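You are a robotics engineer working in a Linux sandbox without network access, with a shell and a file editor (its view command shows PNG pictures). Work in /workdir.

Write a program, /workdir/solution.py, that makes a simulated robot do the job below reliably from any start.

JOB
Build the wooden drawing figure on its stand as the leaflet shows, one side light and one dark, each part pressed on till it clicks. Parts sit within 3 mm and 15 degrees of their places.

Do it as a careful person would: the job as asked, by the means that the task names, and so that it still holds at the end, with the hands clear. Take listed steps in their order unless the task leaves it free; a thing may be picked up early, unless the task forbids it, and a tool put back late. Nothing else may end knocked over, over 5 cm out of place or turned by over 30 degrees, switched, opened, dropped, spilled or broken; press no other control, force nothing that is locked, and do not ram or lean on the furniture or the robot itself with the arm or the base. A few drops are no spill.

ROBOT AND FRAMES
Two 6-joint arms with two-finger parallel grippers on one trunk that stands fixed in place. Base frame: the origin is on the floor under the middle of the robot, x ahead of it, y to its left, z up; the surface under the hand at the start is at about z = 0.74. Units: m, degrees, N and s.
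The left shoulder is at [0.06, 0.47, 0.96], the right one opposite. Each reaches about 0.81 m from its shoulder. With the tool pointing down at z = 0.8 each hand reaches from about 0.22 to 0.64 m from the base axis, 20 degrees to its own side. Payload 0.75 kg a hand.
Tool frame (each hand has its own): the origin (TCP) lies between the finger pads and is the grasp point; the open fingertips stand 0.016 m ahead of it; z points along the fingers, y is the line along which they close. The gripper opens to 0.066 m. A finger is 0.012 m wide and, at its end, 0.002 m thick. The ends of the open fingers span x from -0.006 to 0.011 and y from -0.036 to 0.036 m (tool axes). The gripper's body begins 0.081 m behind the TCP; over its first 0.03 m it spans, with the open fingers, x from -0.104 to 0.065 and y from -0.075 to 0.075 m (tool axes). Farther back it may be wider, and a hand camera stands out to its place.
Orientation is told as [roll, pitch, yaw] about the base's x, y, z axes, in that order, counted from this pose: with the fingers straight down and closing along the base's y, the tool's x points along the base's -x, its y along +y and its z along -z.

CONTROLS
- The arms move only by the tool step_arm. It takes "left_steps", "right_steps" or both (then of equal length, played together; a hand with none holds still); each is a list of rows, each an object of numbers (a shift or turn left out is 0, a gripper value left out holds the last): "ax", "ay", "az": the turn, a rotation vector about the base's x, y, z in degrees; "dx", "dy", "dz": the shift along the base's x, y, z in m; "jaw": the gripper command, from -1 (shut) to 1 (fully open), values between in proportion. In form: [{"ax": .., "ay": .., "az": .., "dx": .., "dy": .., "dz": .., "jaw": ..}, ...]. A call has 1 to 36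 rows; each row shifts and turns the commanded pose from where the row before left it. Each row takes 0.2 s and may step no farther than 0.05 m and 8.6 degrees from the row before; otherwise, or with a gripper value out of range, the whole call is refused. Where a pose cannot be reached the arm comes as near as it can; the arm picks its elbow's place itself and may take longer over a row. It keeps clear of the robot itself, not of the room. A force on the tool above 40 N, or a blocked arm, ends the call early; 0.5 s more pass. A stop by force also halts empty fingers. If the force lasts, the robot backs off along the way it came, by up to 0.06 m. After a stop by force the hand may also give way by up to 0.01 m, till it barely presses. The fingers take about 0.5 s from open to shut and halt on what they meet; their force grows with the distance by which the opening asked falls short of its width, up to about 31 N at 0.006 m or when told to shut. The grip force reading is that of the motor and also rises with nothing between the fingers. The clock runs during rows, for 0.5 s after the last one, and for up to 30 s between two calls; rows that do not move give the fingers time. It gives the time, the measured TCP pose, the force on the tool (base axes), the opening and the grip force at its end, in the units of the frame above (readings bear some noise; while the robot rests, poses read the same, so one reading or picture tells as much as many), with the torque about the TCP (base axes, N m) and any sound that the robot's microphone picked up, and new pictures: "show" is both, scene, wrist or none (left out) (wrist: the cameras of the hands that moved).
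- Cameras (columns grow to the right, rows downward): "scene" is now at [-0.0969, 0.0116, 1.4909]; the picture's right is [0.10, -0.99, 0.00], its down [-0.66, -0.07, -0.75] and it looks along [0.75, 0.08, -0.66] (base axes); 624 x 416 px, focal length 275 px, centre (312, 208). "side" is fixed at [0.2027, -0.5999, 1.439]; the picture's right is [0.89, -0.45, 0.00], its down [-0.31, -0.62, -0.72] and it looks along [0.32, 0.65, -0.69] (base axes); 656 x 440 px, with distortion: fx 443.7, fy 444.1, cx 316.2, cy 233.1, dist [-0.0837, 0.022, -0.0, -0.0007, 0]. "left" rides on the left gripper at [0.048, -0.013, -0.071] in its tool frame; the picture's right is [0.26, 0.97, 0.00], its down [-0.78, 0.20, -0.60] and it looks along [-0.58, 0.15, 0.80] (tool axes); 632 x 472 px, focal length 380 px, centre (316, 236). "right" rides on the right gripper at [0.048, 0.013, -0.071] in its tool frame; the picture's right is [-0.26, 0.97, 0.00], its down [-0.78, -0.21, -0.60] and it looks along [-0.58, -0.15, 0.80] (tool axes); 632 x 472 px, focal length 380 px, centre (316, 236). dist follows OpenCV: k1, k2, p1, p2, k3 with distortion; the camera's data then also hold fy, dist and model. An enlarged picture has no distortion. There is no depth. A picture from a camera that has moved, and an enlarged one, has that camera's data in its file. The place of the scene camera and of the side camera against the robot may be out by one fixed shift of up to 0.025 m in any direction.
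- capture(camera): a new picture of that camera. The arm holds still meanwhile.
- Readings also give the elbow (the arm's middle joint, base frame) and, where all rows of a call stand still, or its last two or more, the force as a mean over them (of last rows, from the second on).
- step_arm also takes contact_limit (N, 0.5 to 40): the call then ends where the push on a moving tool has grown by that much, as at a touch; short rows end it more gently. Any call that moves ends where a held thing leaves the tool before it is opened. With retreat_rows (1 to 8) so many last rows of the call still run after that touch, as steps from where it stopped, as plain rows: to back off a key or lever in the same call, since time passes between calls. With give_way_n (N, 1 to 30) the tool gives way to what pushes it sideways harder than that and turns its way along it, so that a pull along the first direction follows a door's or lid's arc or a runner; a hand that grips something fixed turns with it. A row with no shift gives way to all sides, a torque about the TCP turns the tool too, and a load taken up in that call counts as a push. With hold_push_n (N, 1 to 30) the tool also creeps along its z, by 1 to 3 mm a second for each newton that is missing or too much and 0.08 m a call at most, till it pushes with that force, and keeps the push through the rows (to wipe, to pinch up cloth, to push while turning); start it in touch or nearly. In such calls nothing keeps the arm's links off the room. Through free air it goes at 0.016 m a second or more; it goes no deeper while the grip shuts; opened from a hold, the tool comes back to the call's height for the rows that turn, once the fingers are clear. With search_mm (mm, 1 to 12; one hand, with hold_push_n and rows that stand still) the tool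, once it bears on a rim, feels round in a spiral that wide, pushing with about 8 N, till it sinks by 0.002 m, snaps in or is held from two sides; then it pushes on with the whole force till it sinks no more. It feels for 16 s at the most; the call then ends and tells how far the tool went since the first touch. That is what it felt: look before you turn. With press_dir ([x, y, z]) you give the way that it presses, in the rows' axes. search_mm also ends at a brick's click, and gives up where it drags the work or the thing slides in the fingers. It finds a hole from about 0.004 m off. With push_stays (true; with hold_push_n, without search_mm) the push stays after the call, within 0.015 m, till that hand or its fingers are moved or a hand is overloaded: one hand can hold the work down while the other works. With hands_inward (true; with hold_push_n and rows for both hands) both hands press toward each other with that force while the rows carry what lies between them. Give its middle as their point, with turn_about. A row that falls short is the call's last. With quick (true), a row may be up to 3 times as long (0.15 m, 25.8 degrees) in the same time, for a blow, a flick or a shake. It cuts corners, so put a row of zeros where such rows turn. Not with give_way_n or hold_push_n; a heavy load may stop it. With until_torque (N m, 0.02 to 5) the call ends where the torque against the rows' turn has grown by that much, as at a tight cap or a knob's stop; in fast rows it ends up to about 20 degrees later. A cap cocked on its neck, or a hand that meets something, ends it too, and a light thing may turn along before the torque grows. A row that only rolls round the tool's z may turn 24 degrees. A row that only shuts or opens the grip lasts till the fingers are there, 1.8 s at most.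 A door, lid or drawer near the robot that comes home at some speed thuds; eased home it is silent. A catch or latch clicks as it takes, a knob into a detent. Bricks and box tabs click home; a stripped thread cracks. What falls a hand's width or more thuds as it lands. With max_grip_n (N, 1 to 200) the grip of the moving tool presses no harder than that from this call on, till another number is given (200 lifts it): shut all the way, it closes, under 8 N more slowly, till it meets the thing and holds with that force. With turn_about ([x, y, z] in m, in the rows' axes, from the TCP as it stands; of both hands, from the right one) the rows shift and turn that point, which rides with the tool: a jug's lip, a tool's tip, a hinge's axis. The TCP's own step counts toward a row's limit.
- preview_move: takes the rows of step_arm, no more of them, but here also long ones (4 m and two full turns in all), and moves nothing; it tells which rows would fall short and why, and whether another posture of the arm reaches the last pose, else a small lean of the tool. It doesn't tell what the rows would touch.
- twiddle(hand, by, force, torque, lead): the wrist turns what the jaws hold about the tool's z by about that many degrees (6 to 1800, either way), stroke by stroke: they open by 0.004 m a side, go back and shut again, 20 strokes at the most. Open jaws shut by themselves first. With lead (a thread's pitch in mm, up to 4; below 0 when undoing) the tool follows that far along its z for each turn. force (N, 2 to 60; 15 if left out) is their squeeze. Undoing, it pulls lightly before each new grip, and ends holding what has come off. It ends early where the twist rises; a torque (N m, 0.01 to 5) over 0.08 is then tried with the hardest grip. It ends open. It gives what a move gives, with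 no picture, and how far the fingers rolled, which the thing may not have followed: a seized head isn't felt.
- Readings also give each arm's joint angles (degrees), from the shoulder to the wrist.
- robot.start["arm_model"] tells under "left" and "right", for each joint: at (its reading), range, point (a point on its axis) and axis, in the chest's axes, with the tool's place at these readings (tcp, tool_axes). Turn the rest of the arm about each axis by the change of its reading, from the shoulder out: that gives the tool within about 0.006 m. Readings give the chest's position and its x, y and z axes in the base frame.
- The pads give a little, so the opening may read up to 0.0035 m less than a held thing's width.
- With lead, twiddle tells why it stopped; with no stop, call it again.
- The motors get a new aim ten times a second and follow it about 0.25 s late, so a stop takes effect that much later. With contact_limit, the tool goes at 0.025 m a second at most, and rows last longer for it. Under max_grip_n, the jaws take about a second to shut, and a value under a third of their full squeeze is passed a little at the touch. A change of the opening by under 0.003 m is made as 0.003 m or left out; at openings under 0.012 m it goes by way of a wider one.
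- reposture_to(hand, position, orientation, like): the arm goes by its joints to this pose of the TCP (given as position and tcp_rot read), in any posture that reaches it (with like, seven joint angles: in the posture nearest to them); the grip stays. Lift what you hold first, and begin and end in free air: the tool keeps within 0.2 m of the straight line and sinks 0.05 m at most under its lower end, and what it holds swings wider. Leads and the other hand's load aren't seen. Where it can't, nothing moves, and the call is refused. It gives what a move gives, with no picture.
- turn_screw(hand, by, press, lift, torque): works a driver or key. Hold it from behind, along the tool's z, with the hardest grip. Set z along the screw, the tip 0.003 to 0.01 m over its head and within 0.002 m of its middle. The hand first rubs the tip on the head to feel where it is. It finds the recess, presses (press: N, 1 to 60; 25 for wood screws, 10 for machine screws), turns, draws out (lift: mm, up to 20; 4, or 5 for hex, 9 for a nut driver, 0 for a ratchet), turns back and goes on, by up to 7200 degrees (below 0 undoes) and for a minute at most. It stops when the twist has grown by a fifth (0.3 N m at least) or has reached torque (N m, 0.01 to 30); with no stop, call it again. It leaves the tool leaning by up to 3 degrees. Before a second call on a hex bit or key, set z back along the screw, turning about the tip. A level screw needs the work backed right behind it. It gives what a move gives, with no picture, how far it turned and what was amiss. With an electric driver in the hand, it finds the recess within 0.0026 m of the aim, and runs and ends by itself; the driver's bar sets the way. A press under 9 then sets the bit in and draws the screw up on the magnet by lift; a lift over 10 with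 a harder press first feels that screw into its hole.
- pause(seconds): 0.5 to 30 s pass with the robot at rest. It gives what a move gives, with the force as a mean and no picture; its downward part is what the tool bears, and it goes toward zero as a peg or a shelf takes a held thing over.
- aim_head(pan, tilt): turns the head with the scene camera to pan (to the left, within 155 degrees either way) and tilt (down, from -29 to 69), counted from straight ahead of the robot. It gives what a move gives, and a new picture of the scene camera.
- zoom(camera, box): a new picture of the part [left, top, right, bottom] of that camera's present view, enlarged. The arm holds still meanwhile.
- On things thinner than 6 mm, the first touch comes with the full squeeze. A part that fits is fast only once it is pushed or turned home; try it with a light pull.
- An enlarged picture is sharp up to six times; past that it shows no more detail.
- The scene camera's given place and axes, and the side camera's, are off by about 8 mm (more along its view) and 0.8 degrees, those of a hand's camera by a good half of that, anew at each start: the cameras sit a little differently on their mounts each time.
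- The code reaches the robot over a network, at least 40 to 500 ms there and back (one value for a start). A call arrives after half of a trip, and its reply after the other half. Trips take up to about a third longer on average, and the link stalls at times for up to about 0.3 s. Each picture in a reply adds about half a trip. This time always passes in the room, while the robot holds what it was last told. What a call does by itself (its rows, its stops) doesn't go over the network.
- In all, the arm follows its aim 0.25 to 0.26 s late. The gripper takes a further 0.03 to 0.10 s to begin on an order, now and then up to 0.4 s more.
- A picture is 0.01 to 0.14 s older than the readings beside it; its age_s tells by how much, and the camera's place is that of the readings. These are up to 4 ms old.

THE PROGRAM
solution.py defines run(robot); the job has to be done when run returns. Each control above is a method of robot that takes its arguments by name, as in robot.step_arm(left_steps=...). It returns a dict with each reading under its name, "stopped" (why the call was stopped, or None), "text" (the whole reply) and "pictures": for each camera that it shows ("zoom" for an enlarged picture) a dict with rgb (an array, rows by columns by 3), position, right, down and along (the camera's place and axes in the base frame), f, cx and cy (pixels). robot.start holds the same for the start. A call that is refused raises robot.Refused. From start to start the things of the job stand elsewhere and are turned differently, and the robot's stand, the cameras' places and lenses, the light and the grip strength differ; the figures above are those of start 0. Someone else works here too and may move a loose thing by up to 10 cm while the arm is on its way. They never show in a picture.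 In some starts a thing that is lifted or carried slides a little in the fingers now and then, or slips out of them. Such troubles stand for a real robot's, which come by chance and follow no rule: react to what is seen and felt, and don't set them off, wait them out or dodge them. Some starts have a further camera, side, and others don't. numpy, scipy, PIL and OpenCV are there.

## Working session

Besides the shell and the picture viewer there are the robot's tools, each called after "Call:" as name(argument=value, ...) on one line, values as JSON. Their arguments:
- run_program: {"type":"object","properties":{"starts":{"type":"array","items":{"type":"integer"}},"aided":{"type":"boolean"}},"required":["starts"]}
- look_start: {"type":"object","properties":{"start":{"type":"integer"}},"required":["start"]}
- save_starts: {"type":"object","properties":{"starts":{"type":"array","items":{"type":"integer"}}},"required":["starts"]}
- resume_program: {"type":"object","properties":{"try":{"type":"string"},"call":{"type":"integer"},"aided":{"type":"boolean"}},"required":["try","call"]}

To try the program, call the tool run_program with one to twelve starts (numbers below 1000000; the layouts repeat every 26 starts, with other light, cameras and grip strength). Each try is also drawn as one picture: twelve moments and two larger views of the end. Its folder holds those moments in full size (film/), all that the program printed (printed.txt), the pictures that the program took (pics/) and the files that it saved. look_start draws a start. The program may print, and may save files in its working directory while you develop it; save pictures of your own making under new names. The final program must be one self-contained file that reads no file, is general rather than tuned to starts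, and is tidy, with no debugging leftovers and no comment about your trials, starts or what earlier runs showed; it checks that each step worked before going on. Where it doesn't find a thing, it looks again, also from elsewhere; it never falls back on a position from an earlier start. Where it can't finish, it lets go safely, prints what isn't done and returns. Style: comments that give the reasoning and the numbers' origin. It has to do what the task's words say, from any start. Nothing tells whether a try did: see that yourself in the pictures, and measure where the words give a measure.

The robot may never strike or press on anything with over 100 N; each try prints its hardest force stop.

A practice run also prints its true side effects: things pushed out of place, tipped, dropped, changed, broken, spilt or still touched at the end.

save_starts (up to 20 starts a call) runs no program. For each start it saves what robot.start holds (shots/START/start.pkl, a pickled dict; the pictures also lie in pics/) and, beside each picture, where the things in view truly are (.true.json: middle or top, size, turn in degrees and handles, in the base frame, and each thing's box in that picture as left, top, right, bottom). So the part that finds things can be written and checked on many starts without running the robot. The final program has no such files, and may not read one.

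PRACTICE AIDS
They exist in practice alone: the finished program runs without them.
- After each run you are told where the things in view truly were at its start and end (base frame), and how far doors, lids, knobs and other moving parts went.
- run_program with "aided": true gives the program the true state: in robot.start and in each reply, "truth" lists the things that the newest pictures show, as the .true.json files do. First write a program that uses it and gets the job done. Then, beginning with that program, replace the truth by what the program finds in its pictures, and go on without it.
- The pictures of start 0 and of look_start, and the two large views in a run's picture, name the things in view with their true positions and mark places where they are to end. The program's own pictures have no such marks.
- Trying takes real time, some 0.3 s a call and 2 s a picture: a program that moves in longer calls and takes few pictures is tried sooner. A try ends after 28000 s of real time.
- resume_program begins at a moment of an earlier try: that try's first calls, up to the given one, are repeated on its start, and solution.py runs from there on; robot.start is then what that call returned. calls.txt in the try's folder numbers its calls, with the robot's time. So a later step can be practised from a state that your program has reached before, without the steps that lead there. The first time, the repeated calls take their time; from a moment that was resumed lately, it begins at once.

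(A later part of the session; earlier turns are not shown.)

```bash
cd /workdir && wc -l src/*.py && cat src/a_geo.py src/b_shapes.py
```

```text
    95 src/a_geo.py
   158 src/b_shapes.py
   282 src/c_vision.py
   249 src/d_arm.py
   280 src/e_survey.py
   445 src/f_plan.py
   289 src/g_cell.py
   104 src/h_job.py
   408 src/i_work.py
    56 src/z_debug.py
  2366 total
import collections
import functools
import itertools

import cv2
import numpy as np
from scipy.sparse.csgraph import dijkstra
from scipy.spatial import ConvexHull, KDTree
from scipy.spatial.transform import Rotation

MM = 1e-3
DEG = np.pi / 180
UP = np.array([0.0, 0.0, 1.0])
ORIGIN = np.zeros(3)


# ---------------------------------------------------------------------------
# Poses (4 x 4 matrices)
# ---------------------------------------------------------------------------

def unit(v):
    v = np.asarray(v, float)
    return v / (np.linalg.norm(v, axis=-1, keepdims=True) + 1e-12)


def pose(rot=None, at=(0, 0, 0)):
    out = np.eye(4)
    if rot is not None:
        out[:3, :3] = rot
    out[:3, 3] = at
    return out


def shift(x=0.0, y=0.0, z=0.0):
    return pose(None, (x, y, z))


def turn(vector, about=(0, 0, 0)):
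    """The turn by a rotation vector about a point."""
    rot = cv2.Rodrigues(np.array(vector, float))[0]
    return pose(rot, about - rot @ np.asarray(about, float))


def rx(angle):
    return turn((angle, 0, 0))


def ry(angle):
    return turn((0, angle, 0))


def rz(angle):
    return turn((0, 0, angle))


def rotvec(T):
    return Rotation.from_matrix(T[:3, :3]).as_rotvec()


def inv(T):
    return np.linalg.inv(T)


def apply(T, points):
    return np.asarray(points, float) @ T[:3, :3].T + T[:3, 3]


def frame(z, x, at=(0, 0, 0)):
    """The pose with this z axis whose x axis is nearest to x."""
    z = unit(z)
    x = unit(np.asarray(x, float) - z * (z @ x))
    return pose(np.column_stack([x, np.cross(z, x), z]), at)


def swing(a, b):
    """The rotation vector of the shortest turn from direction a to b."""
    axis = np.cross(unit(a), unit(b))
    return unit(axis) * np.arctan2(np.linalg.norm(axis), unit(a) @ unit(b))


def angle(a, b):
    return np.linalg.norm(swing(a, b))


def gap(A, B):
    """Distance and angle between two poses."""
    return np.linalg.norm(A[:3, 3] - B[:3, 3]), np.linalg.norm(rotvec(inv(A) @ B))


def blend(A, B, share):
    """The pose that share of the straight way from A to B."""
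    rot = turn(rotvec(B @ inv(A)) * share)[:3, :3] @ A[:3, :3]
    return pose(rot, A[:3, 3] + share * (B[:3, 3] - A[:3, 3]))


# ---------------------------------------------------------------------------
# Shapes
# ---------------------------------------------------------------------------
# Sizes are in mm, measured from the outlines in close-up pictures. A part's frame has its origin
# at the mouth of its hole and z up along the figure; x runs from the light side to the dark one,
# and the toes point along -y. Turned pieces are given as (height, radius).

PROFILES = {
    "pin": [(0, 2.0), (6.6, 2.0), (8, 1.0)],
    "shin ball": [(0, 5.8), (2, 6.9), (4.5, 7.1), (6.8, 6.75), (9.5, 5.2)],
    "shin": [(9.7, 5.9), (10.6, 6.2), (29, 8.0), (41.4, 8.9), (51.4, 8.3), (56, 6.4)],
    "thigh ball": [(0, 6.6), (2.3, 8), (5.5, 8.4), (8.1, 7.9), (11.2, 6.1)],
    "thigh": [(10.9, 6.3), (11.9, 7.9), (32.2, 10.1), (46, 11.1), (57, 10.5), (62, 8.2)],
    "upper arm ball": [(0, 6.5), (2.6, 8), (5.5, 8.3), (8, 7.9), (10.7, 6.4)],
    "upper arm": [(11, 6.9), (12, 9.1), (44.5, 7.2), (48, 5.8)],
    "forearm ball": [(0, 5.4), (2, 6.5), (4.2, 6.8), (6.5, 6.4), (8.7, 5.1)],
    "forearm": [(8.8, 5.3), (9.8, 6.5), (33, 5.65), (36, 4.4)],
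    "hand ball": [(0, 5.4), (2, 6.5), (4.2, 6.8), (6.5, 6.4), (9.6, 5), (12.8, 3.9)],
    "hand": [(10, 6.5), (16, 9.1), (24, 9.45), (31.9, 7.5), (36, 3.4)],
    "hips": [(0, 29.2), (3.2, 31), (11.9, 31), (24, 27), (32.3, 19.7)],
    "chest ball": [(0, 10), (4, 12.3), (7.8, 13), (12.5, 12.3), (16, 9.7)],
    "chest": [(15, 17.3), (18.2, 21), (41, 26.7), (55, 28.6), (61.6, 26.1), (64, 13)],
    "shoulder": [(42.5, 3.6), (45, 7.7), (47.2, 9.5), (52.8, 11.2), (58, 10.4), (59.5, 8)],
    "head ball": [(0, 5.8), (2.2, 7.1), (4.9, 7.6), (7.4, 7.3), (10, 5.7)],
    "head": [(8.6, 6.1), (15.2, 10.1), (19, 12.3), (28, 14.55), (35.7, 14), (42.6, 10.3), (46, 4)],
    "stand": [(0, 55), (14.7, 55), (18, 51.7)],
    "rod": [(18, 2.5), (160, 2.5), (162, 1.6)],
}
# Depth over width of the pieces that are oval.
OVAL = {"hand": 0.51, "hips": 0.54, "chest": 0.57}
# Corners (half width, y, height) of a foot and of its print on the stand.
FOOT = [(5.1, 11.8, 0), (7.7, 6.6, 0), (8.4, -17.6, 0), (5.7, -28.4, 0), (0.6, -31.3, 0),
        (5.6, 12, 0.9), (8.4, 6.7, 1), (9.05, -18, 1), (6.2, -29, 1), (0.7, -32, 1),
        (5.6, 12, 14), (8.4, 6.7, 13.9), (9.05, -18, 11.8), (6.2, -29, 9.6), (0.7, -32, 9.1),
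        (4.35, 9.7, 16), (6.7, 5.4, 16), (7.1, -17.5, 14.1), (3.75, -29.2, 11.7)]
PRINT = [(6.5, 13, 18.1), (9.5, 6.3, 18.1), (10.3, -18.2, 18.1), (7.3, -30, 18.1), (0.4, -33.5, 18.1)]
LEGS, SHOULDERS, PIN = 19.0, 37.5, 8.0
# The board that the kit lies on: its size, and its parking pins as (across, along) from its middle.
BOARD = (250, 600, 9)
BOARD_PINS = ([(9, s * v) for s in (-1, 1) for v in (110, 185, 255)]
              + [(-70, s * v) for s in (-1, 1) for v in (185, 255)] + [(86, -135), (86, 221)])
TABLE = 0.74
FLOOR = TABLE + BOARD[2] * MM


class Piece:
    """A convex piece: its corners, its faces' planes, and what it looks like."""

    def __init__(self, corners, stuff):
        self.points, self.stuff = np.asarray(corners, float) * MM, stuff
        planes = ConvexHull(self.points, qhull_options="QJ").equations
        self.planes = planes[np.unique(planes.round(3), axis=0, return_index=True)[1]]

    def outside(self, points):
        """How far points lie outside, at least (below 0: inside)."""
        return (points @ self.planes[:, :3].T + self.planes[:, 3]).max(-1)


def turned(name, stuff, x=0.0, z=0.0):
    height, radius = np.array(PROFILES[name], float).T[..., None]
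    around = np.linspace(0, 2 * np.pi, int(np.clip(radius.max() * 4, 12, 56)) // 4 * 4, endpoint=False)
    rings = [x + radius * np.cos(around), radius * OVAL.get(name, 1) * np.sin(around), z + height + 0 * around]
    return Piece(np.stack(rings, -1).reshape(-1, 3), stuff)


def mirrored(corners, stuff, x=0.0):
    return Piece(np.vstack([corners, np.multiply(corners, (-1, 1, 1))]) + (x, 0, 0), stuff)


def box(xs, ys, zs, stuff="black"):
    return Piece(list(itertools.product(xs, ys, zs)), stuff)


def kind_of(name):
    return name.replace("light ", "").replace("dark ", "")


def height_of(name):
    """Where a part's pin begins (mm)."""
    return 16 if "foot" in name else PROFILES[kind_of(name)][-1][0]


def pieces_of(name):
    kind, wood, top = kind_of(name), "dark" if "dark" in name else "light", height_of(name)
    if kind == "stand":
        return [turned("stand", wood), turned("rod", "metal"),
                mirrored(PRINT, "cream", -LEGS), turned("pin", "metal", -LEGS, top),
                mirrored(PRINT, "dark", LEGS), turned("pin", "metal", LEGS, top)]
    out = [mirrored(FOOT, wood)] if kind == "foot" else [turned(k, wood) for k in (kind, kind + " ball") if k in PROFILES]
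    if kind not in ("hand", "head"):
        out.append(turned("pin", "metal", 0, top))
    if kind == "chest":
        for x, stuff in ((-SHOULDERS, "light"), (SHOULDERS, "dark")):
            out += [turned("shoulder", stuff, x), turned("pin", "metal", x, height_of("shoulder"))]
    return out


class Thing:
    """Rigid pieces with a pose."""

    def __init__(self, name, T, pieces=None):
        self.name, self.T = name, T
        self.pieces = pieces or SHAPES[name]
        self.points = np.vstack([piece.points for piece in self.pieces])
        solid = np.vstack([piece.points for piece in self.pieces if piece.stuff != "metal"])
        self.middle = (solid.min(0) + solid.max(0)) / 2
        self.score, self.seen, self.merit = 0.0, 0, 0.0

    @property
    def centre(self):
        return apply(self.T, self.middle)


def both(*kinds):
    return [shade + kind for kind in kinds for shade in ("light ", "dark ")]


# The leaflet's order.
ORDER = ["stand"] + both("foot", "shin", "thigh") + ["hips", "chest", "head"] + both("upper arm", "forearm", "hand")
SHAPES = {name: pieces_of(name) for name in ORDER}


# What each kind is pressed onto.
BEARERS = {"foot": "stand", "shin": "foot", "thigh": "shin", "hips": "thigh", "chest": "hips", "head": "chest",
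           "upper arm": "chest", "forearm": "upper arm", "hand": "forearm"}


def bearers_of(name):
    other = "dark" if "light" in name else "light" if "dark" in name else "neither"
    return [below for below in ORDER if kind_of(below) == BEARERS.get(kind_of(name)) and other not in below]


def seat_of(name):
    """A part's place in the stand's frame."""
    if name == "stand":
        return np.eye(4)
    kind, below = kind_of(name), bearers_of(name)[0]
    x = (SHOULDERS if "arm" in kind or kind == "hand" else LEGS) * (("dark" in name) - ("light" in name))
    return shift(x * MM, 0, seat_of(below)[2, 3] + height_of("shoulder" if kind == "upper arm" else below) * MM)


# A finger's edges, as (z, half width, distance beyond half the opening). Its middle lies at x = 2.4.
FINGER = [(16, 4.6, 0.1), (16, 5.7, 0.9), (-14, 14.5, 2.7), (-14, 11.6, 14.7), (-60, 30, 7), (-60, 28, 36)]
PADS = 2.4
# The rest of a hand, from its outline (x, z) and half width: rail, camera, bracket opposite the camera, wrist.
HAND_BODY = [Piece([(x, side * half, z) for x, z in outline for side in (-1, 1)], "black") for outline, half in (
    ([(-38, -81), (30, -81), (30, -112), (-38, -112)], 75),
    ([(65, -83), (57, -70), (40, -79), (25, -88), (48, -93)], 24),
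    ([(-106, -92), (-117, -116), (-74, -141), (-36, -138), (-36, -110)], 25),
    ([(-36, -112), (36, -112), (36, -235), (-36, -235)], 36))]


@functools.cache
def fingers(opening, edges=6):
    return [Piece([(PADS + s * half, side * (opening / MM / 2 + y), z) for z, half, y in FINGER[:edges] for s in (-1, 1)],
                  "black") for side in (-1, 1)]
```

```bash
cd /workdir && cat src/c_vision.py src/d_arm.py
```

```text
# ---------------------------------------------------------------------------
# Pictures and outline fitting
# ---------------------------------------------------------------------------

def ramp(value, low, high):
    return np.clip((value - low) / (high - low), 0, 1)


def woodness(rgb):
    """How much colours look like either wood.

    Both woods have red over blue by 0.45 to 0.7 (log); board, table, paper and gripper stay under
    0.3. Yellow things are told by their green, which is far over their blue.
    """
    r, g, b = np.moveaxis(np.log(rgb + 8), -1, 0)
    return ramp(r - b, 0.22, 0.42) * ramp(r - g, 0.02, 0.12) * ramp(g - b, 0.68, 0.55)


class View:
    """A picture with its camera. T is the camera's pose (x right, y down, z along)."""

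    def __init__(self, picture):
        rot = np.column_stack([picture[k] for k in ("right", "down", "along")])
        self.T = pose(Rotation.from_matrix(rot).as_matrix(), picture["position"])
        self.f = picture["f"]
        # The given centre counts from the picture's corner, array indices from the first pixel's middle.
        self.centre = np.array([picture["cx"], picture["cy"]]) - 0.5
        self.rgb = cv2.GaussianBlur(picture["rgb"].astype(np.float32), (0, 0), 0.8)
        self.size = np.array(self.rgb.shape[1::-1])
        self.wood = woodness(self.rgb).astype(np.float32)

    def project(self, points):
        """Pixels and depths of points."""
        local = apply(inv(self.T), points)
        depth = np.maximum(local[..., 2], 0.005)
        return local[..., :2] / depth[..., None] * self.f + self.centre, depth

    def ray(self, pixels):
        pixels = np.asarray(pixels, float)
        local = np.concatenate([(pixels - self.centre) / self.f, np.ones(pixels.shape[:-1] + (1,))], -1)
        return local @ self.T[:3, :3].T

    def on_plane(self, pixels, z):
        ray = self.ray(pixels)
        return self.T[:3, 3] + ray * ((z - self.T[2, 3]) / ray[..., 2:])

    def holds(self, pixels, border=0):
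        return ((pixels > border) & (pixels < self.size - 1 - border)).all(-1)


def sample(image, pixels):
    pixels = pixels.astype(np.float32)
    return cv2.remap(image, pixels[..., 0], pixels[..., 1], cv2.INTER_LINEAR, borderMode=cv2.BORDER_REPLICATE)


class Hull:
    """The outline of one piece of a thing in a view."""

    def __init__(self, view, thing, piece):
        self.thing, self.piece = thing, piece
        points = apply(thing.T, piece.points)
        pixels, depth = view.project(points)
        self.low, self.high = pixels.min(0), pixels.max(0)
        self.shows = depth.max() > 0.02 and (self.high > 0).all() and (self.low < view.size).all()
        self.ahead = depth.min() > 0.01
        self.index = cv2.convexHull(pixels.astype(np.float32), returnPoints=False)[:, 0]
        self.points, self.corners, self.depth = points[self.index], pixels[self.index], depth[self.index]
        self.edges = np.roll(self.corners, -1, 0) - self.corners
        self.normals = unit(self.edges[:, ::-1] * [1, -1])
        self.offsets = (self.normals * self.corners).sum(1)
        self.eye = apply(inv(thing.T), view.T[:3, 3])

    def outside(self, pixels):
        """How far pixels lie outside (below 0: inside)."""
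        return (pixels @ self.normals.T - self.offsets).max(1)

    def hides(self, points):
        """Whether points that show within the outline lie behind every face that looks at the camera."""
        planes = self.piece.planes
        planes = planes[planes[:, :3] @ self.eye + planes[:, 3] > 0]
        return (apply(inv(self.thing.T), points) @ planes[:, :3].T + planes[:, 3] < -0.05 * MM).all(1)

    def walk(self, spacing):
        """Points spaced evenly along the outline, with their edges' numbers and shares along these."""
        lengths = np.linalg.norm(np.roll(self.points, -1, 0) - self.points, axis=1)
        ends = np.cumsum(lengths)
        way = np.arange(spacing / 2, ends[-1], max(spacing, ends[-1] / 200))
        edge = np.searchsorted(ends, way)
        share = 1 - (ends[edge] - way) / lengths[edge]
        return self.points[edge] + share[:, None] * (np.roll(self.points, -1, 0) - self.points)[edge], edge, share


class Outline:
    """Points on the visible outlines of things in a view, one every 1.5 mm. Screens only hide."""

    def __init__(self, view, things, screens=()):
        self.view = view
        hulls = [Hull(view, thing, piece) for thing in [*things, *screens] for piece in thing.pieces]
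        hulls = [hull for hull in hulls if hull.shows and (hull.ahead or hull.thing.name != "body")]
        found = [(np.zeros((0, 3)), np.zeros((0, 2)), np.zeros(0, int))]
        for k, hull in enumerate(hulls):
            if hull.thing in things and hull.ahead:
                places, edge, _ = hull.walk(1.5 * MM)
                found.append((places, hull.normals[edge], np.full(len(edge), k)))
        places, normals, source = map(np.concatenate, zip(*found))
        stuff = np.array([hull.piece.stuff for hull in hulls] + [""])[source]
        owner = np.array([things.index(hull.thing) if hull.thing in things else -1 for hull in hulls] + [-1])[source]
        pixels, depth = view.project(places)
        keep = view.holds(pixels, 4)
        for k, hull in enumerate(hulls):
            # Edges within 0.7 mm of what may hide them can't be told from its own.
            margin = max(1.5, 0.7 * MM * view.f / hull.depth.mean()) * (2 if hull.thing in screens else 1)
            near = np.flatnonzero(keep & (source != k) & (pixels > hull.low - margin).all(1)
                                  & (pixels < hull.high + margin).all(1))
            if not len(near):
                continue
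            out = hull.outside(pixels[near])
            own = owner[near] == (things.index(hull.thing) if hull.thing in things else -1)
            seam = own & (stuff[near] == hull.piece.stuff) & (hull.outside(pixels[near] + normals[near]) < 1)
            inside = places[near].copy()
            rim = out > -1
            if rim.any():
                inward = unit(hull.corners.mean(0) - pixels[near[rim]]) * (out[rim, None] + 1.5) * 1.5
                inside[rim] = view.T[:3, 3] + view.ray(pixels[near[rim]] + inward) * depth[near[rim], None]
            keep[near[seam | ((out < np.where(own, 0, margin)) & hull.hides(inside))]] = False
        self.places, self.pixels, self.normals = places[keep], pixels[keep], normals[keep]
        self.stuff, self.owner, self.scale = stuff[keep], owner[keep], view.f / depth[keep]

    def edges(self, way):
        """How strong, and how like the expected one, an edge is at these distances (pixels) along each normal."""
        step = way[1] - way[0]
        inset, span = max(2, int(round(2 / step))), max(1, int(round(1 / step)))
        way = way[0] + np.arange(-inset, len(way) + inset) * step
        line = self.pixels[:, None] + way[None, :, None] * self.normals[:, None]
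        side = self.normals[:, None, ::-1] * [1, -1] * max(1.2, step / 2)
        rgb = sum(sample(self.view.rgb, line + k * side) for k in (-1, 0, 1)) / 3
        wood = sample(self.view.wood, line)
        at = np.arange(inset, len(way) - inset)
        inner, outer = np.log(rgb[:, at - inset] + 8), np.log(rgb[:, at + inset] + 8)
        strength = np.linalg.norm(rgb[:, at + span] - rgb[:, at - span], axis=2)
        strength /= (rgb[:, at - inset] + rgb[:, at + inset]).mean(2) / 2 + 30
        more = np.moveaxis(inner - outer, 2, 0)
        wood_in, wood_out = wood[:, at - inset], wood[:, at + inset]
        # Wood has to lie inside its edge, with something less red outside or, if it is dark, paler.
        wooden = wood_in * np.maximum(0.25, np.maximum(1 - wood_out, ramp(more[0] - more[2], 0.08, 0.25)))
        like = {"light": wooden * ramp(inner[..., 0], 3.9, 4.4),
                "dark": np.maximum(wooden * ramp(more[0], 1.0, 0.6), wood_in * ramp(-more[0], 0.2, 0.5)),
                "cream": ramp(more[2], 0.05, 0.25),
                "metal": 0.5 * (1 - 0.8 * wood_in),
                "black": ramp(-more[1], 0.15, 0.6) * ramp(inner[..., 1], 4.6, 4.2),
                "board": ramp(more[2] - more[1], 0.03, 0.1) * (1 - wood_out)}
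        likeness = sum((self.stuff == stuff)[:, None] * value for stuff, value in like.items())
        return strength, cv2.blur(likeness.astype(np.float32), (3, 1))

    def find(self, reach):
        """The nearest fitting edge within reach (m) of each point: how far out it lies (m), and how sure that is."""
        reach = np.maximum(reach * self.scale, 2.5)
        step = max(0.5, np.median(reach) / 14)
        way = np.arange(-1, 2 * int(np.median(reach) * 1.3 / step) + 2) * step
        way -= way.mean()
        strength, likeness = self.edges(way)
        rank = np.sqrt(strength) * likeness * np.exp(-0.5 * (way / reach[:, None]) ** 2)
        rows = np.arange(len(reach))
        best = rank[:, 1:-1].argmax(1) + 1
        sure = ramp(rank[rows, best], 0.04, 0.35)
        for _ in range(2):
            uphill = np.stack([strength[rows, best + k] for k in (-1, 0, 1)]).argmax(0) - 1
            best = np.clip(best + uphill, 1, len(way) - 2)
        before, peak, after = (strength[rows, best + k] for k in (-1, 0, 1))
        fine = np.clip(0.5 * (after - before) / np.maximum(2 * peak - before - after, 1e-6), -1, 1)
        return (way[best] + fine * step) / self.scale, sure * ramp(peak, 0.03, 0.12)

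    def slopes(self):
        """How far the points move along their normals for each metre that they are shifted."""
        local = apply(inv(self.view.T), self.places)
        along = -(self.normals * local[:, :2]).sum(1) / local[:, 2]
        return np.column_stack([self.normals, along]) @ self.view.T[:3, :3].T


class Slack:
    """One way in which poses may be wrong: the members move together about a hinge, by these sigmas."""

    def __init__(self, members, hinge, shifts, turns):
        self.members, self.hinge = members, hinge
        self.sigma = np.r_[np.broadcast_to(shifts, 3) * MM, np.broadcast_to(turns, 3) * DEG]
        self.used = np.zeros(6)

    def move(self, step):
        change = self.hinge @ shift(*step[:3]) @ turn(step[3:]) @ inv(self.hinge)
        for member in self.members:
            member.T = change @ member.T
        self.hinge = shift(*(self.hinge[:3, :3] @ step[:3])) @ self.hinge
        self.used += step


def fit(views, things, slacks, reaches, screens=()):
    """Takes up the slacks so that the things' outlines lie on the pictures' edges.

    Each round looks for edges within the next of the reaches (mm). Leaves in each thing the share
    of its outline that found its edge (score), and gives the covariance of the slacks.
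    """
    prior = np.diag(np.concatenate([slack.sigma for slack in slacks]) ** -2)
    known = prior
    for reach in np.multiply(reaches, MM):
        rows = []
        for view in views:
            line = Outline(view, things, screens)
            if not len(line.places):
                continue
            g = line.slopes()
            columns = []
            for slack in slacks:
                sign = np.array([thing in slack.members for thing in things])[line.owner] * 1.0 - (view in slack.members)
                lever = np.cross(line.places - slack.hinge[:3, 3], g)
                columns += [sign[:, None] * (part @ slack.hinge[:3, :3]) for part in (g, lever)]
            rows.append((np.hstack(columns), *line.find(reach), line.scale, line.owner))
        if not rows:
            break
        J, miss, sure, scale, owner = map(np.concatenate, zip(*rows))
        # Edges are good to 0.4 pixels and shapes to 0.15 mm, but their errors hold over three points or so.
        noise = np.hypot(0.4 / scale, 0.15 * MM)
        spread = np.maximum(reach / 3, 1.5 * noise)
        used = np.concatenate([slack.used for slack in slacks])
        step = np.zeros(len(used))
        for _ in range(4):
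            weight = sure / (1 + ((miss - J @ step) / spread) ** 2) ** 2 / (3 * np.maximum(noise, reach / 6) ** 2)
            known = J.T @ (J * weight[:, None]) + prior
            step = np.linalg.solve(known, J.T @ (weight * miss) - prior @ used)
        for slack, share in zip(slacks, step.reshape(-1, 6)):
            slack.move(share)
        agree = np.minimum(2 * sure, 1) * np.exp(-0.5 * ((miss - J @ step) / (2 * noise)) ** 2)
        for k, thing in enumerate(things):
            mine = owner == k
            thing.score, thing.seen = agree[mine].sum() / (mine.sum() + 3), mine.sum()
    return np.linalg.inv(known)


def mean_score(things):
    return np.average([thing.score for thing in things], weights=[thing.seen + 1 for thing in things])


def matches(view, things, screens, shifts):
    """How well the things' outlines would lie on wooden edges after each of these shifts."""
    line = Outline(view, things, screens)
    wooden = np.flatnonzero((line.stuff == "light") | (line.stuff == "dark"))
    if len(wooden) < 15:
        return np.zeros(len(shifts))
    wooden = wooden[::len(wooden) // 400 + 1]
    # Work at about a pixel a millimetre.
    shrink = min(1.0, 1000 / np.median(line.scale[wooden]))
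    rgb, wood = (cv2.resize(image, None, fx=shrink, fy=shrink, interpolation=cv2.INTER_AREA) for image in (view.rgb, view.wood))
    middle = line.places[wooden].mean(0)
    offsets = np.round(np.clip((view.project(middle + shifts)[0] - view.project(middle)[0]) * shrink, -200, 200)).astype(int)
    level = rgb.mean(2) + 30
    across, down = (cv2.Sobel(rgb, -1, k, 1 - k) / 4 for k in (1, 0))
    r = np.abs(offsets).max()
    total = np.zeros((2 * r + 1, 2 * r + 1), np.float32)
    bins = np.round(np.arctan2(*line.normals[wooden].T[::-1]) / (np.pi / 6)).astype(int) % 12
    for k in set(bins):
        c, s = np.cos(k * np.pi / 6), np.sin(k * np.pi / 6)
        inner, outer = (cut(wood, (round(side * 2 * c), round(side * 2 * s)), wood.shape[::-1]) for side in (-1, 1))
        edge = np.minimum(np.linalg.norm(c * across + s * down, axis=2) / level, 0.25) * inner * (1 - 0.65 * outer)
        edge = np.pad(cv2.GaussianBlur(edge, (0, 0), 1.3), r + 1)
        for u, v in np.round((line.pixels[wooden[bins == k]] + 0.5) * shrink + 0.5).astype(int):
            total += edge[v:v + 2 * r + 1, u:u + 2 * r + 1]
    return total[offsets[:, 1] + r, offsets[:, 0] + r] / np.sqrt(len(wooden))


def search(views, things, screens, reach):
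    """The shift, up to reach (m), that lays the things' outlines best on wooden edges. One view tells no depth."""
    way = np.arange(-reach, reach, MM)
    shifts = np.stack(np.meshgrid(way, way, way if len(views) > 1 else 0), -1).reshape(-1, 3) @ views[0].T[:3, :3].T
    total = sum(matches(view, things, screens, shifts) for view in views) + 1e-6
    return shifts[(total * np.exp(-0.3 * (shifts ** 2).sum(1) / reach ** 2)).argmax()]


def cut(image, corner, size):
    """A window (column, row; width, height) of a map, with zeros beyond its border."""
    return cv2.warpAffine(image, np.float32([[1, 0, -corner[0]], [0, 1, -corner[1]]]), (int(size[0]), int(size[1])),
                          flags=cv2.INTER_NEAREST)


# ---------------------------------------------------------------------------
# The arms
# ---------------------------------------------------------------------------

# Link lengths, from robot.start["arm_model"]: elbow offset, upper arm, forearm, wrist to TCP.
ELBOW, UPPER, FORE, HAND = 0.0595, 0.3, 0.3, 0.1998
# Joint ranges less a margin. The wrist always bends the same way and the elbow never straightens,
# so that no path crosses a singular posture.
RANGES = np.radians([[-168, 168], [-95, 69], [27, 173], [-168, 168], [19, 120], [-168, 168]])
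# The joints' stiffness (N m a radian), from how far they yield to a known load.
STIFFNESS = np.array([230, 185, 230, 60, 75, 40])
STROKE = 0.066


class Setback(Exception):
    """A step didn't work; the message says what was seen or felt."""


class Link:
    """Calls the robot's controls, and counts how many more joints are heard to snap home than to pop loose."""

    def __init__(self, robot):
        self.robot, self.start, self.snaps = robot, robot.start, 0

    def __call__(self, control, **arguments):
        try:
            reply = getattr(self.robot, control)(**arguments)
        except self.robot.Refused as refusal:
            raise Setback(f"{control} was refused ({refusal})") from refusal
        heard = str(reply.get("heard"))
        self.snaps += heard.count("snap") - heard.count("pop")
        return reply


def axis_turns(axis, angles):
    """Rotation matrices about the y (1) or z (2) axis."""
    i, j = (axis + 1) % 3, (axis + 2) % 3
    out = np.zeros(np.shape(angles) + (3, 3))
    out[..., axis, axis] = 1
    out[..., i, i] = out[..., j, j] = np.cos(angles)
    out[..., j, i] = np.sin(angles)
    out[..., i, j] = -np.sin(angles)
    return out


class Arm:
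    """One arm. Its commanded pose is tracked as joint angles (aim), beside the read ones (q)."""

    def __init__(self, link, name):
        self.link, self.name = link, name
        self.side = 1 if name == "left" else -1
        self.shoulder = np.add(link.start["chest position"], link.start["arm_model"][name]["point"][1])
        self.note(link.start)
        # Where the last move was to take the joints, and what has been learnt of their sag.
        self.aim, self.goal, self.trim = self.q, self.q, np.zeros(6)
        # The camera's pose on the tool as it is given, and as it is measured.
        self.lens = View(link.start["pictures"][name])
        self.mount = self.camera = inv(self.T) @ self.lens.T
        # What the pictures add to the read pose: a shift (base axes) and a turn (tool axes).
        self.off, self.askew = np.zeros(3), np.eye(4)
        self.sightings = []
        # Whether a stop has left the command unknown.
        self.adrift = False
        # The thing held, its pose in the tool's frame, its weight, and the tool's pose where it was taken.
        self.load, self.grip, self.weight, self.source = None, None, 0.0, None

    def note(self, reply):
        """Takes over this arm's readings."""
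        key = self.name + "_"
        rot = Rotation.from_euler("xyz", reply[key + "tcp_rot"], degrees=True).as_matrix() * [-1, 1, -1]
        self.note_pose(pose(rot, reply[key + "position"]))
        self.opening = reply[key + "finger_gap"]
        self.force = np.array(reply.get(key + "mean force", reply[key + "force"]))
        return reply

    def note_pose(self, T):
        self.T, self.q = T, self.joints(T, anyhow=True)

    def where(self):
        """Where the tool is believed to be."""
        return shift(*self.off) @ self.T @ self.askew

    def reading(self, T):
        """What the tool's pose reads when it is at T."""
        return shift(*-self.off) @ T @ inv(self.askew)

    def seen_at(self, T):
        self.off = T[:3, 3] - self.T[:3, 3]
        self.askew = turn(rotvec(inv(self.T) @ T))
        self.sightings.append(np.r_[self.q, self.off, rotvec(self.askew)])

    def recall(self, q):
        """Expects the tool to be off as it was seen to be in like postures."""
        if self.sightings:
            seen = np.array(self.sightings)
            weights = (np.linalg.norm((seen[:, :6] - q) * (1, 1, 1, 1, 1, 0.3), axis=1) + 0.2) ** -6
            mean = np.average(seen[:, 6:], axis=0, weights=weights)
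            self.off, self.askew = mean[:3], turn(mean[3:])

    def links(self, q):
        """The elbows, wrists and tool poses at these joint angles."""
        q = np.moveaxis(np.asarray(q), -1, 0)
        rot = axis_turns(2, -self.side * q[0]) @ axis_turns(1, q[1])
        elbow = self.shoulder + rot @ [ELBOW, 0, UPPER]
        rot = rot @ axis_turns(1, q[2])
        wrist = elbow + rot[..., 2] * FORE
        rot = rot @ axis_turns(2, -self.side * q[3]) @ axis_turns(1, q[4]) @ axis_turns(2, -self.side * q[5])
        T = np.zeros(q.shape[1:] + (4, 4))
        T[..., :3, :3], T[..., :3, 3], T[..., 3, 3] = rot, wrist + rot[..., 2] * HAND, 1
        return elbow, wrist, T

    def tool(self, q):
        return self.links(q)[2]

    def cloud(self):
        """Points on hand, load and forearm."""
        pieces = [*HAND_BODY, *fingers(round(self.opening, 2))]
        corners = [piece.points for piece in pieces] + ([apply(self.grip, self.load.points[::20])] if self.load else [])
        local = np.vstack([(points[:, None] * share + points * (1 - share)).reshape(-1, 3) for points in corners for share in (0.25, 0.5)])
        elbow, wrist, _ = self.links(self.q)
        around = np.vstack([np.eye(3), -np.eye(3)]) * 0.04
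        local = local[np.unique(np.round(local / 0.012), axis=0, return_index=True)[1]]
        return np.vstack([apply(self.where(), local), (np.linspace(elbow, wrist, 12)[:, None] + around).reshape(-1, 3)])

    def joints(self, T, anyhow=False):
        """The joint angles for tool poses; NaN where they are out of range."""
        x, y, z = np.moveaxis(T[..., :3, 3] - HAND * T[..., :3, 2] - self.shoulder, -1, 0)
        upper, kink = np.hypot(ELBOW, UPPER), np.arctan2(ELBOW, UPPER)
        bend = np.arccos(np.clip((x * x + y * y + z * z - upper ** 2 - FORE ** 2) / (2 * upper * FORE), -1, 1))
        heading = np.arctan2(y, x)
        lift = np.arctan2(np.hypot(x, y), z) - np.arctan2(FORE * np.sin(bend), upper + FORE * np.cos(bend)) - kink
        rest = axis_turns(1, -lift - bend - kink) @ axis_turns(2, -heading) @ T[..., :3, :3]
        q = np.stack([-self.side * heading, lift, bend + kink,
                      -self.side * np.arctan2(rest[..., 1, 2], rest[..., 0, 2]),
                      np.arccos(np.clip(rest[..., 2, 2], -1, 1)),
                      -self.side * np.arctan2(rest[..., 2, 1], -rest[..., 2, 0])], -1)
        inside = ((q >= RANGES[:, 0]) & (q <= RANGES[:, 1])).all(-1, keepdims=True)
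        return q if anyhow else np.where(inside, q, np.nan)

    def slopes(self, q, at=(0, 0, 0)):
        """How a point on the tool shifts for each radian of each joint (a column each)."""
        return ((self.tool(q + np.eye(6) * 1e-5) - self.tool(q))[:, :3] @ np.r_[at, 1]).T / 1e-5

    def lag(self, q, way):
        """How far the command has to lead each joint that comes to rest at q, going this way (-1, 0, 1).

        Gravity sags shoulder and elbow, and friction grows with the same load (both measured by
        stepping the joints to and fro).
        """
        elbow, wrist, T = self.links(q)
        out = unit((wrist - self.shoulder) * [1, 1, 0])
        reach = (0.7 * wrist + 0.3 * T[:3, 3] - self.shoulder) @ out
        fore = (0.7 * wrist + 0.3 * T[:3, 3] - elbow) @ out
        levers = self.slopes(q)[2]
        sag = np.array([0, -2.35 * reach, -1.9 * fore, 2.8 * levers[3], 2.3 * levers[4], 0])
        play = np.array([0.3, 0.1 + 1.35 * reach, 0.2 + 1.1 * fore, 0.16, 0.14, 0.28])
        return (sag + way * play) * DEG + self.trim + levers * self.weight / STIFFNESS

    def thrust(self, q, at):
        """How much further the command has to lead to push down with a newton, without twist, at a point (tool frame)."""
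        return -self.slopes(q, at)[2] / STIFFNESS

    def rows(self, path, pace):
        """Rows that take the command along straight lines in joint space."""
        out = []
        for q0, q1 in zip([self.aim] + path, path):
            probe = self.tool(np.linspace(q0, q1, 9))
            far, turned = 8 * np.max([gap(A, B) for A, B in zip(probe, probe[1:])], axis=0)
            count = int(max(far / 0.04, max(turned, np.abs(q1 - q0).max()) / (7 * DEG)) / pace) + 1
            poses = self.tool(np.linspace(q0, q1, count + 1))
            for A, B in zip(poses, poses[1:]):
                step = np.r_[B[:3, 3] - A[:3, 3], rotvec(B @ inv(A)) / DEG]
                out.append(dict(zip(("dx", "dy", "dz", "ax", "ay", "az"), step.tolist())))
        return out

    def step(self, rows, **options):
        reply = self.note(self.link("step_arm", **{self.name + "_steps": rows}, **options))
        # A row that falls short ends the call, too. Either leaves the command where the arm got to.
        if reply["stopped"] or "out of reach" in reply["text"]:
            self.aim, self.adrift = self.q, True
            raise Setback(f"the {self.name} arm was stopped ({reply['stopped'] or 'out of reach'})")

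    def drive(self, path, pace=1.0):
        """Takes the command through these joint angles."""
        rows = self.rows(list(path), pace)
        for first in range(0, len(rows), 36):
            self.step(rows[first:first + 36])
        self.aim = path[-1]

    def anchor(self, q):
        """Sets the command to q outright. Needed after calls that move it by themselves; in free air only."""
        T = self.tool(q)
        rot = Rotation.from_matrix(T[:3, :3] * [-1, 1, -1]).as_euler("xyz", degrees=True)
        self.note(self.link("reposture_to", hand=self.name, position=T[:3, 3].tolist(), orientation=rot.tolist(),
                            like=np.insert(q / DEG, 2, 0).tolist()))
        self.aim, self.adrift = q, False

    def slide(self, goals, pace, turning=1):
        """Goes through joint angles that lie close together.

        A joint that turns back first has to take up its friction. That is done on the spot, or else
        the joints would set off one after the other and swing the tool some millimetres aside. A joint
        that is to stay is aimed at the middle of its friction, where it sticks.
        """
        path, q = [], self.q
        for self.goal in goals:
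            way = np.sign(self.goal - q) * (np.abs(self.goal - q) > 0.02 * DEG) * turning
            lead = self.lag(self.goal, way)
            path += [q + lead, self.goal + lead]
            q = self.goal
        self.drive(path, pace)
        # Each call scatters by 0.1 to 0.3 degrees a joint, so little of one miss is taken for a steady one.
        # A miss of over 4 mm comes from a touch.
        if gap(self.T, self.tool(q))[0] < 4 * MM:
            self.trim = np.clip(self.trim + 0.15 * np.abs(way) * np.clip(q - self.q, -0.4 * DEG, 0.4 * DEG), -0.5 * DEG, 0.5 * DEG)

    def reach(self, *poses, pace=0.4):
        """Takes the tool through poses that lie close together. It ends within a millimetre or two."""
        self.slide([self.joints(self.reading(T), anyhow=True) for T in poses], pace)

    def nudge(self, at, goal, above, slop):
        """Moves a point on the tool so that the shoulder's lift alone will take it down to a goal, from this far above.

        Only joints that are off by more than the slop (mm: across, along that way) turn; the fewer
        do, the less the tool scatters. Tells whether none had to.
        """
        slopes = self.slopes(self.q, at)[:, :3]
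        miss = goal - apply(self.where(), at)
        change = np.linalg.solve(slopes, miss)
        change *= np.abs(change) * np.linalg.norm(np.cross(slopes.T, unit(slopes[:, 1])), axis=1) > slop[0] * MM
        rise = (miss - slopes @ change)[2] + above
        if not change.any() and abs(rise) < slop[1] * MM:
            return True
        change[1] = rise / slopes[2, 1]
        self.slide([np.r_[self.q[:3] + change, self.goal[3:]]], 0.25, (1, 1, 1, 0, 0, 0))
        return False

    def settle(self, at, goal, above, slop):
        return any(self.nudge(at, goal, above, slop) for _ in range(7))

    def jaws(self, opening):
        self.step([{"jaw": float(np.clip(2 * opening / STROKE - 1, -1, 1))}])

    def shut(self, force=200):
        """Closes the fingers gently, so that the part settles between them and doesn't shoot off; then squeezes."""
        self.step([{"jaw": -1}, {}, {}], max_grip_n=5)
        self.step([{"jaw": -1}, {}], max_grip_n=force)
```

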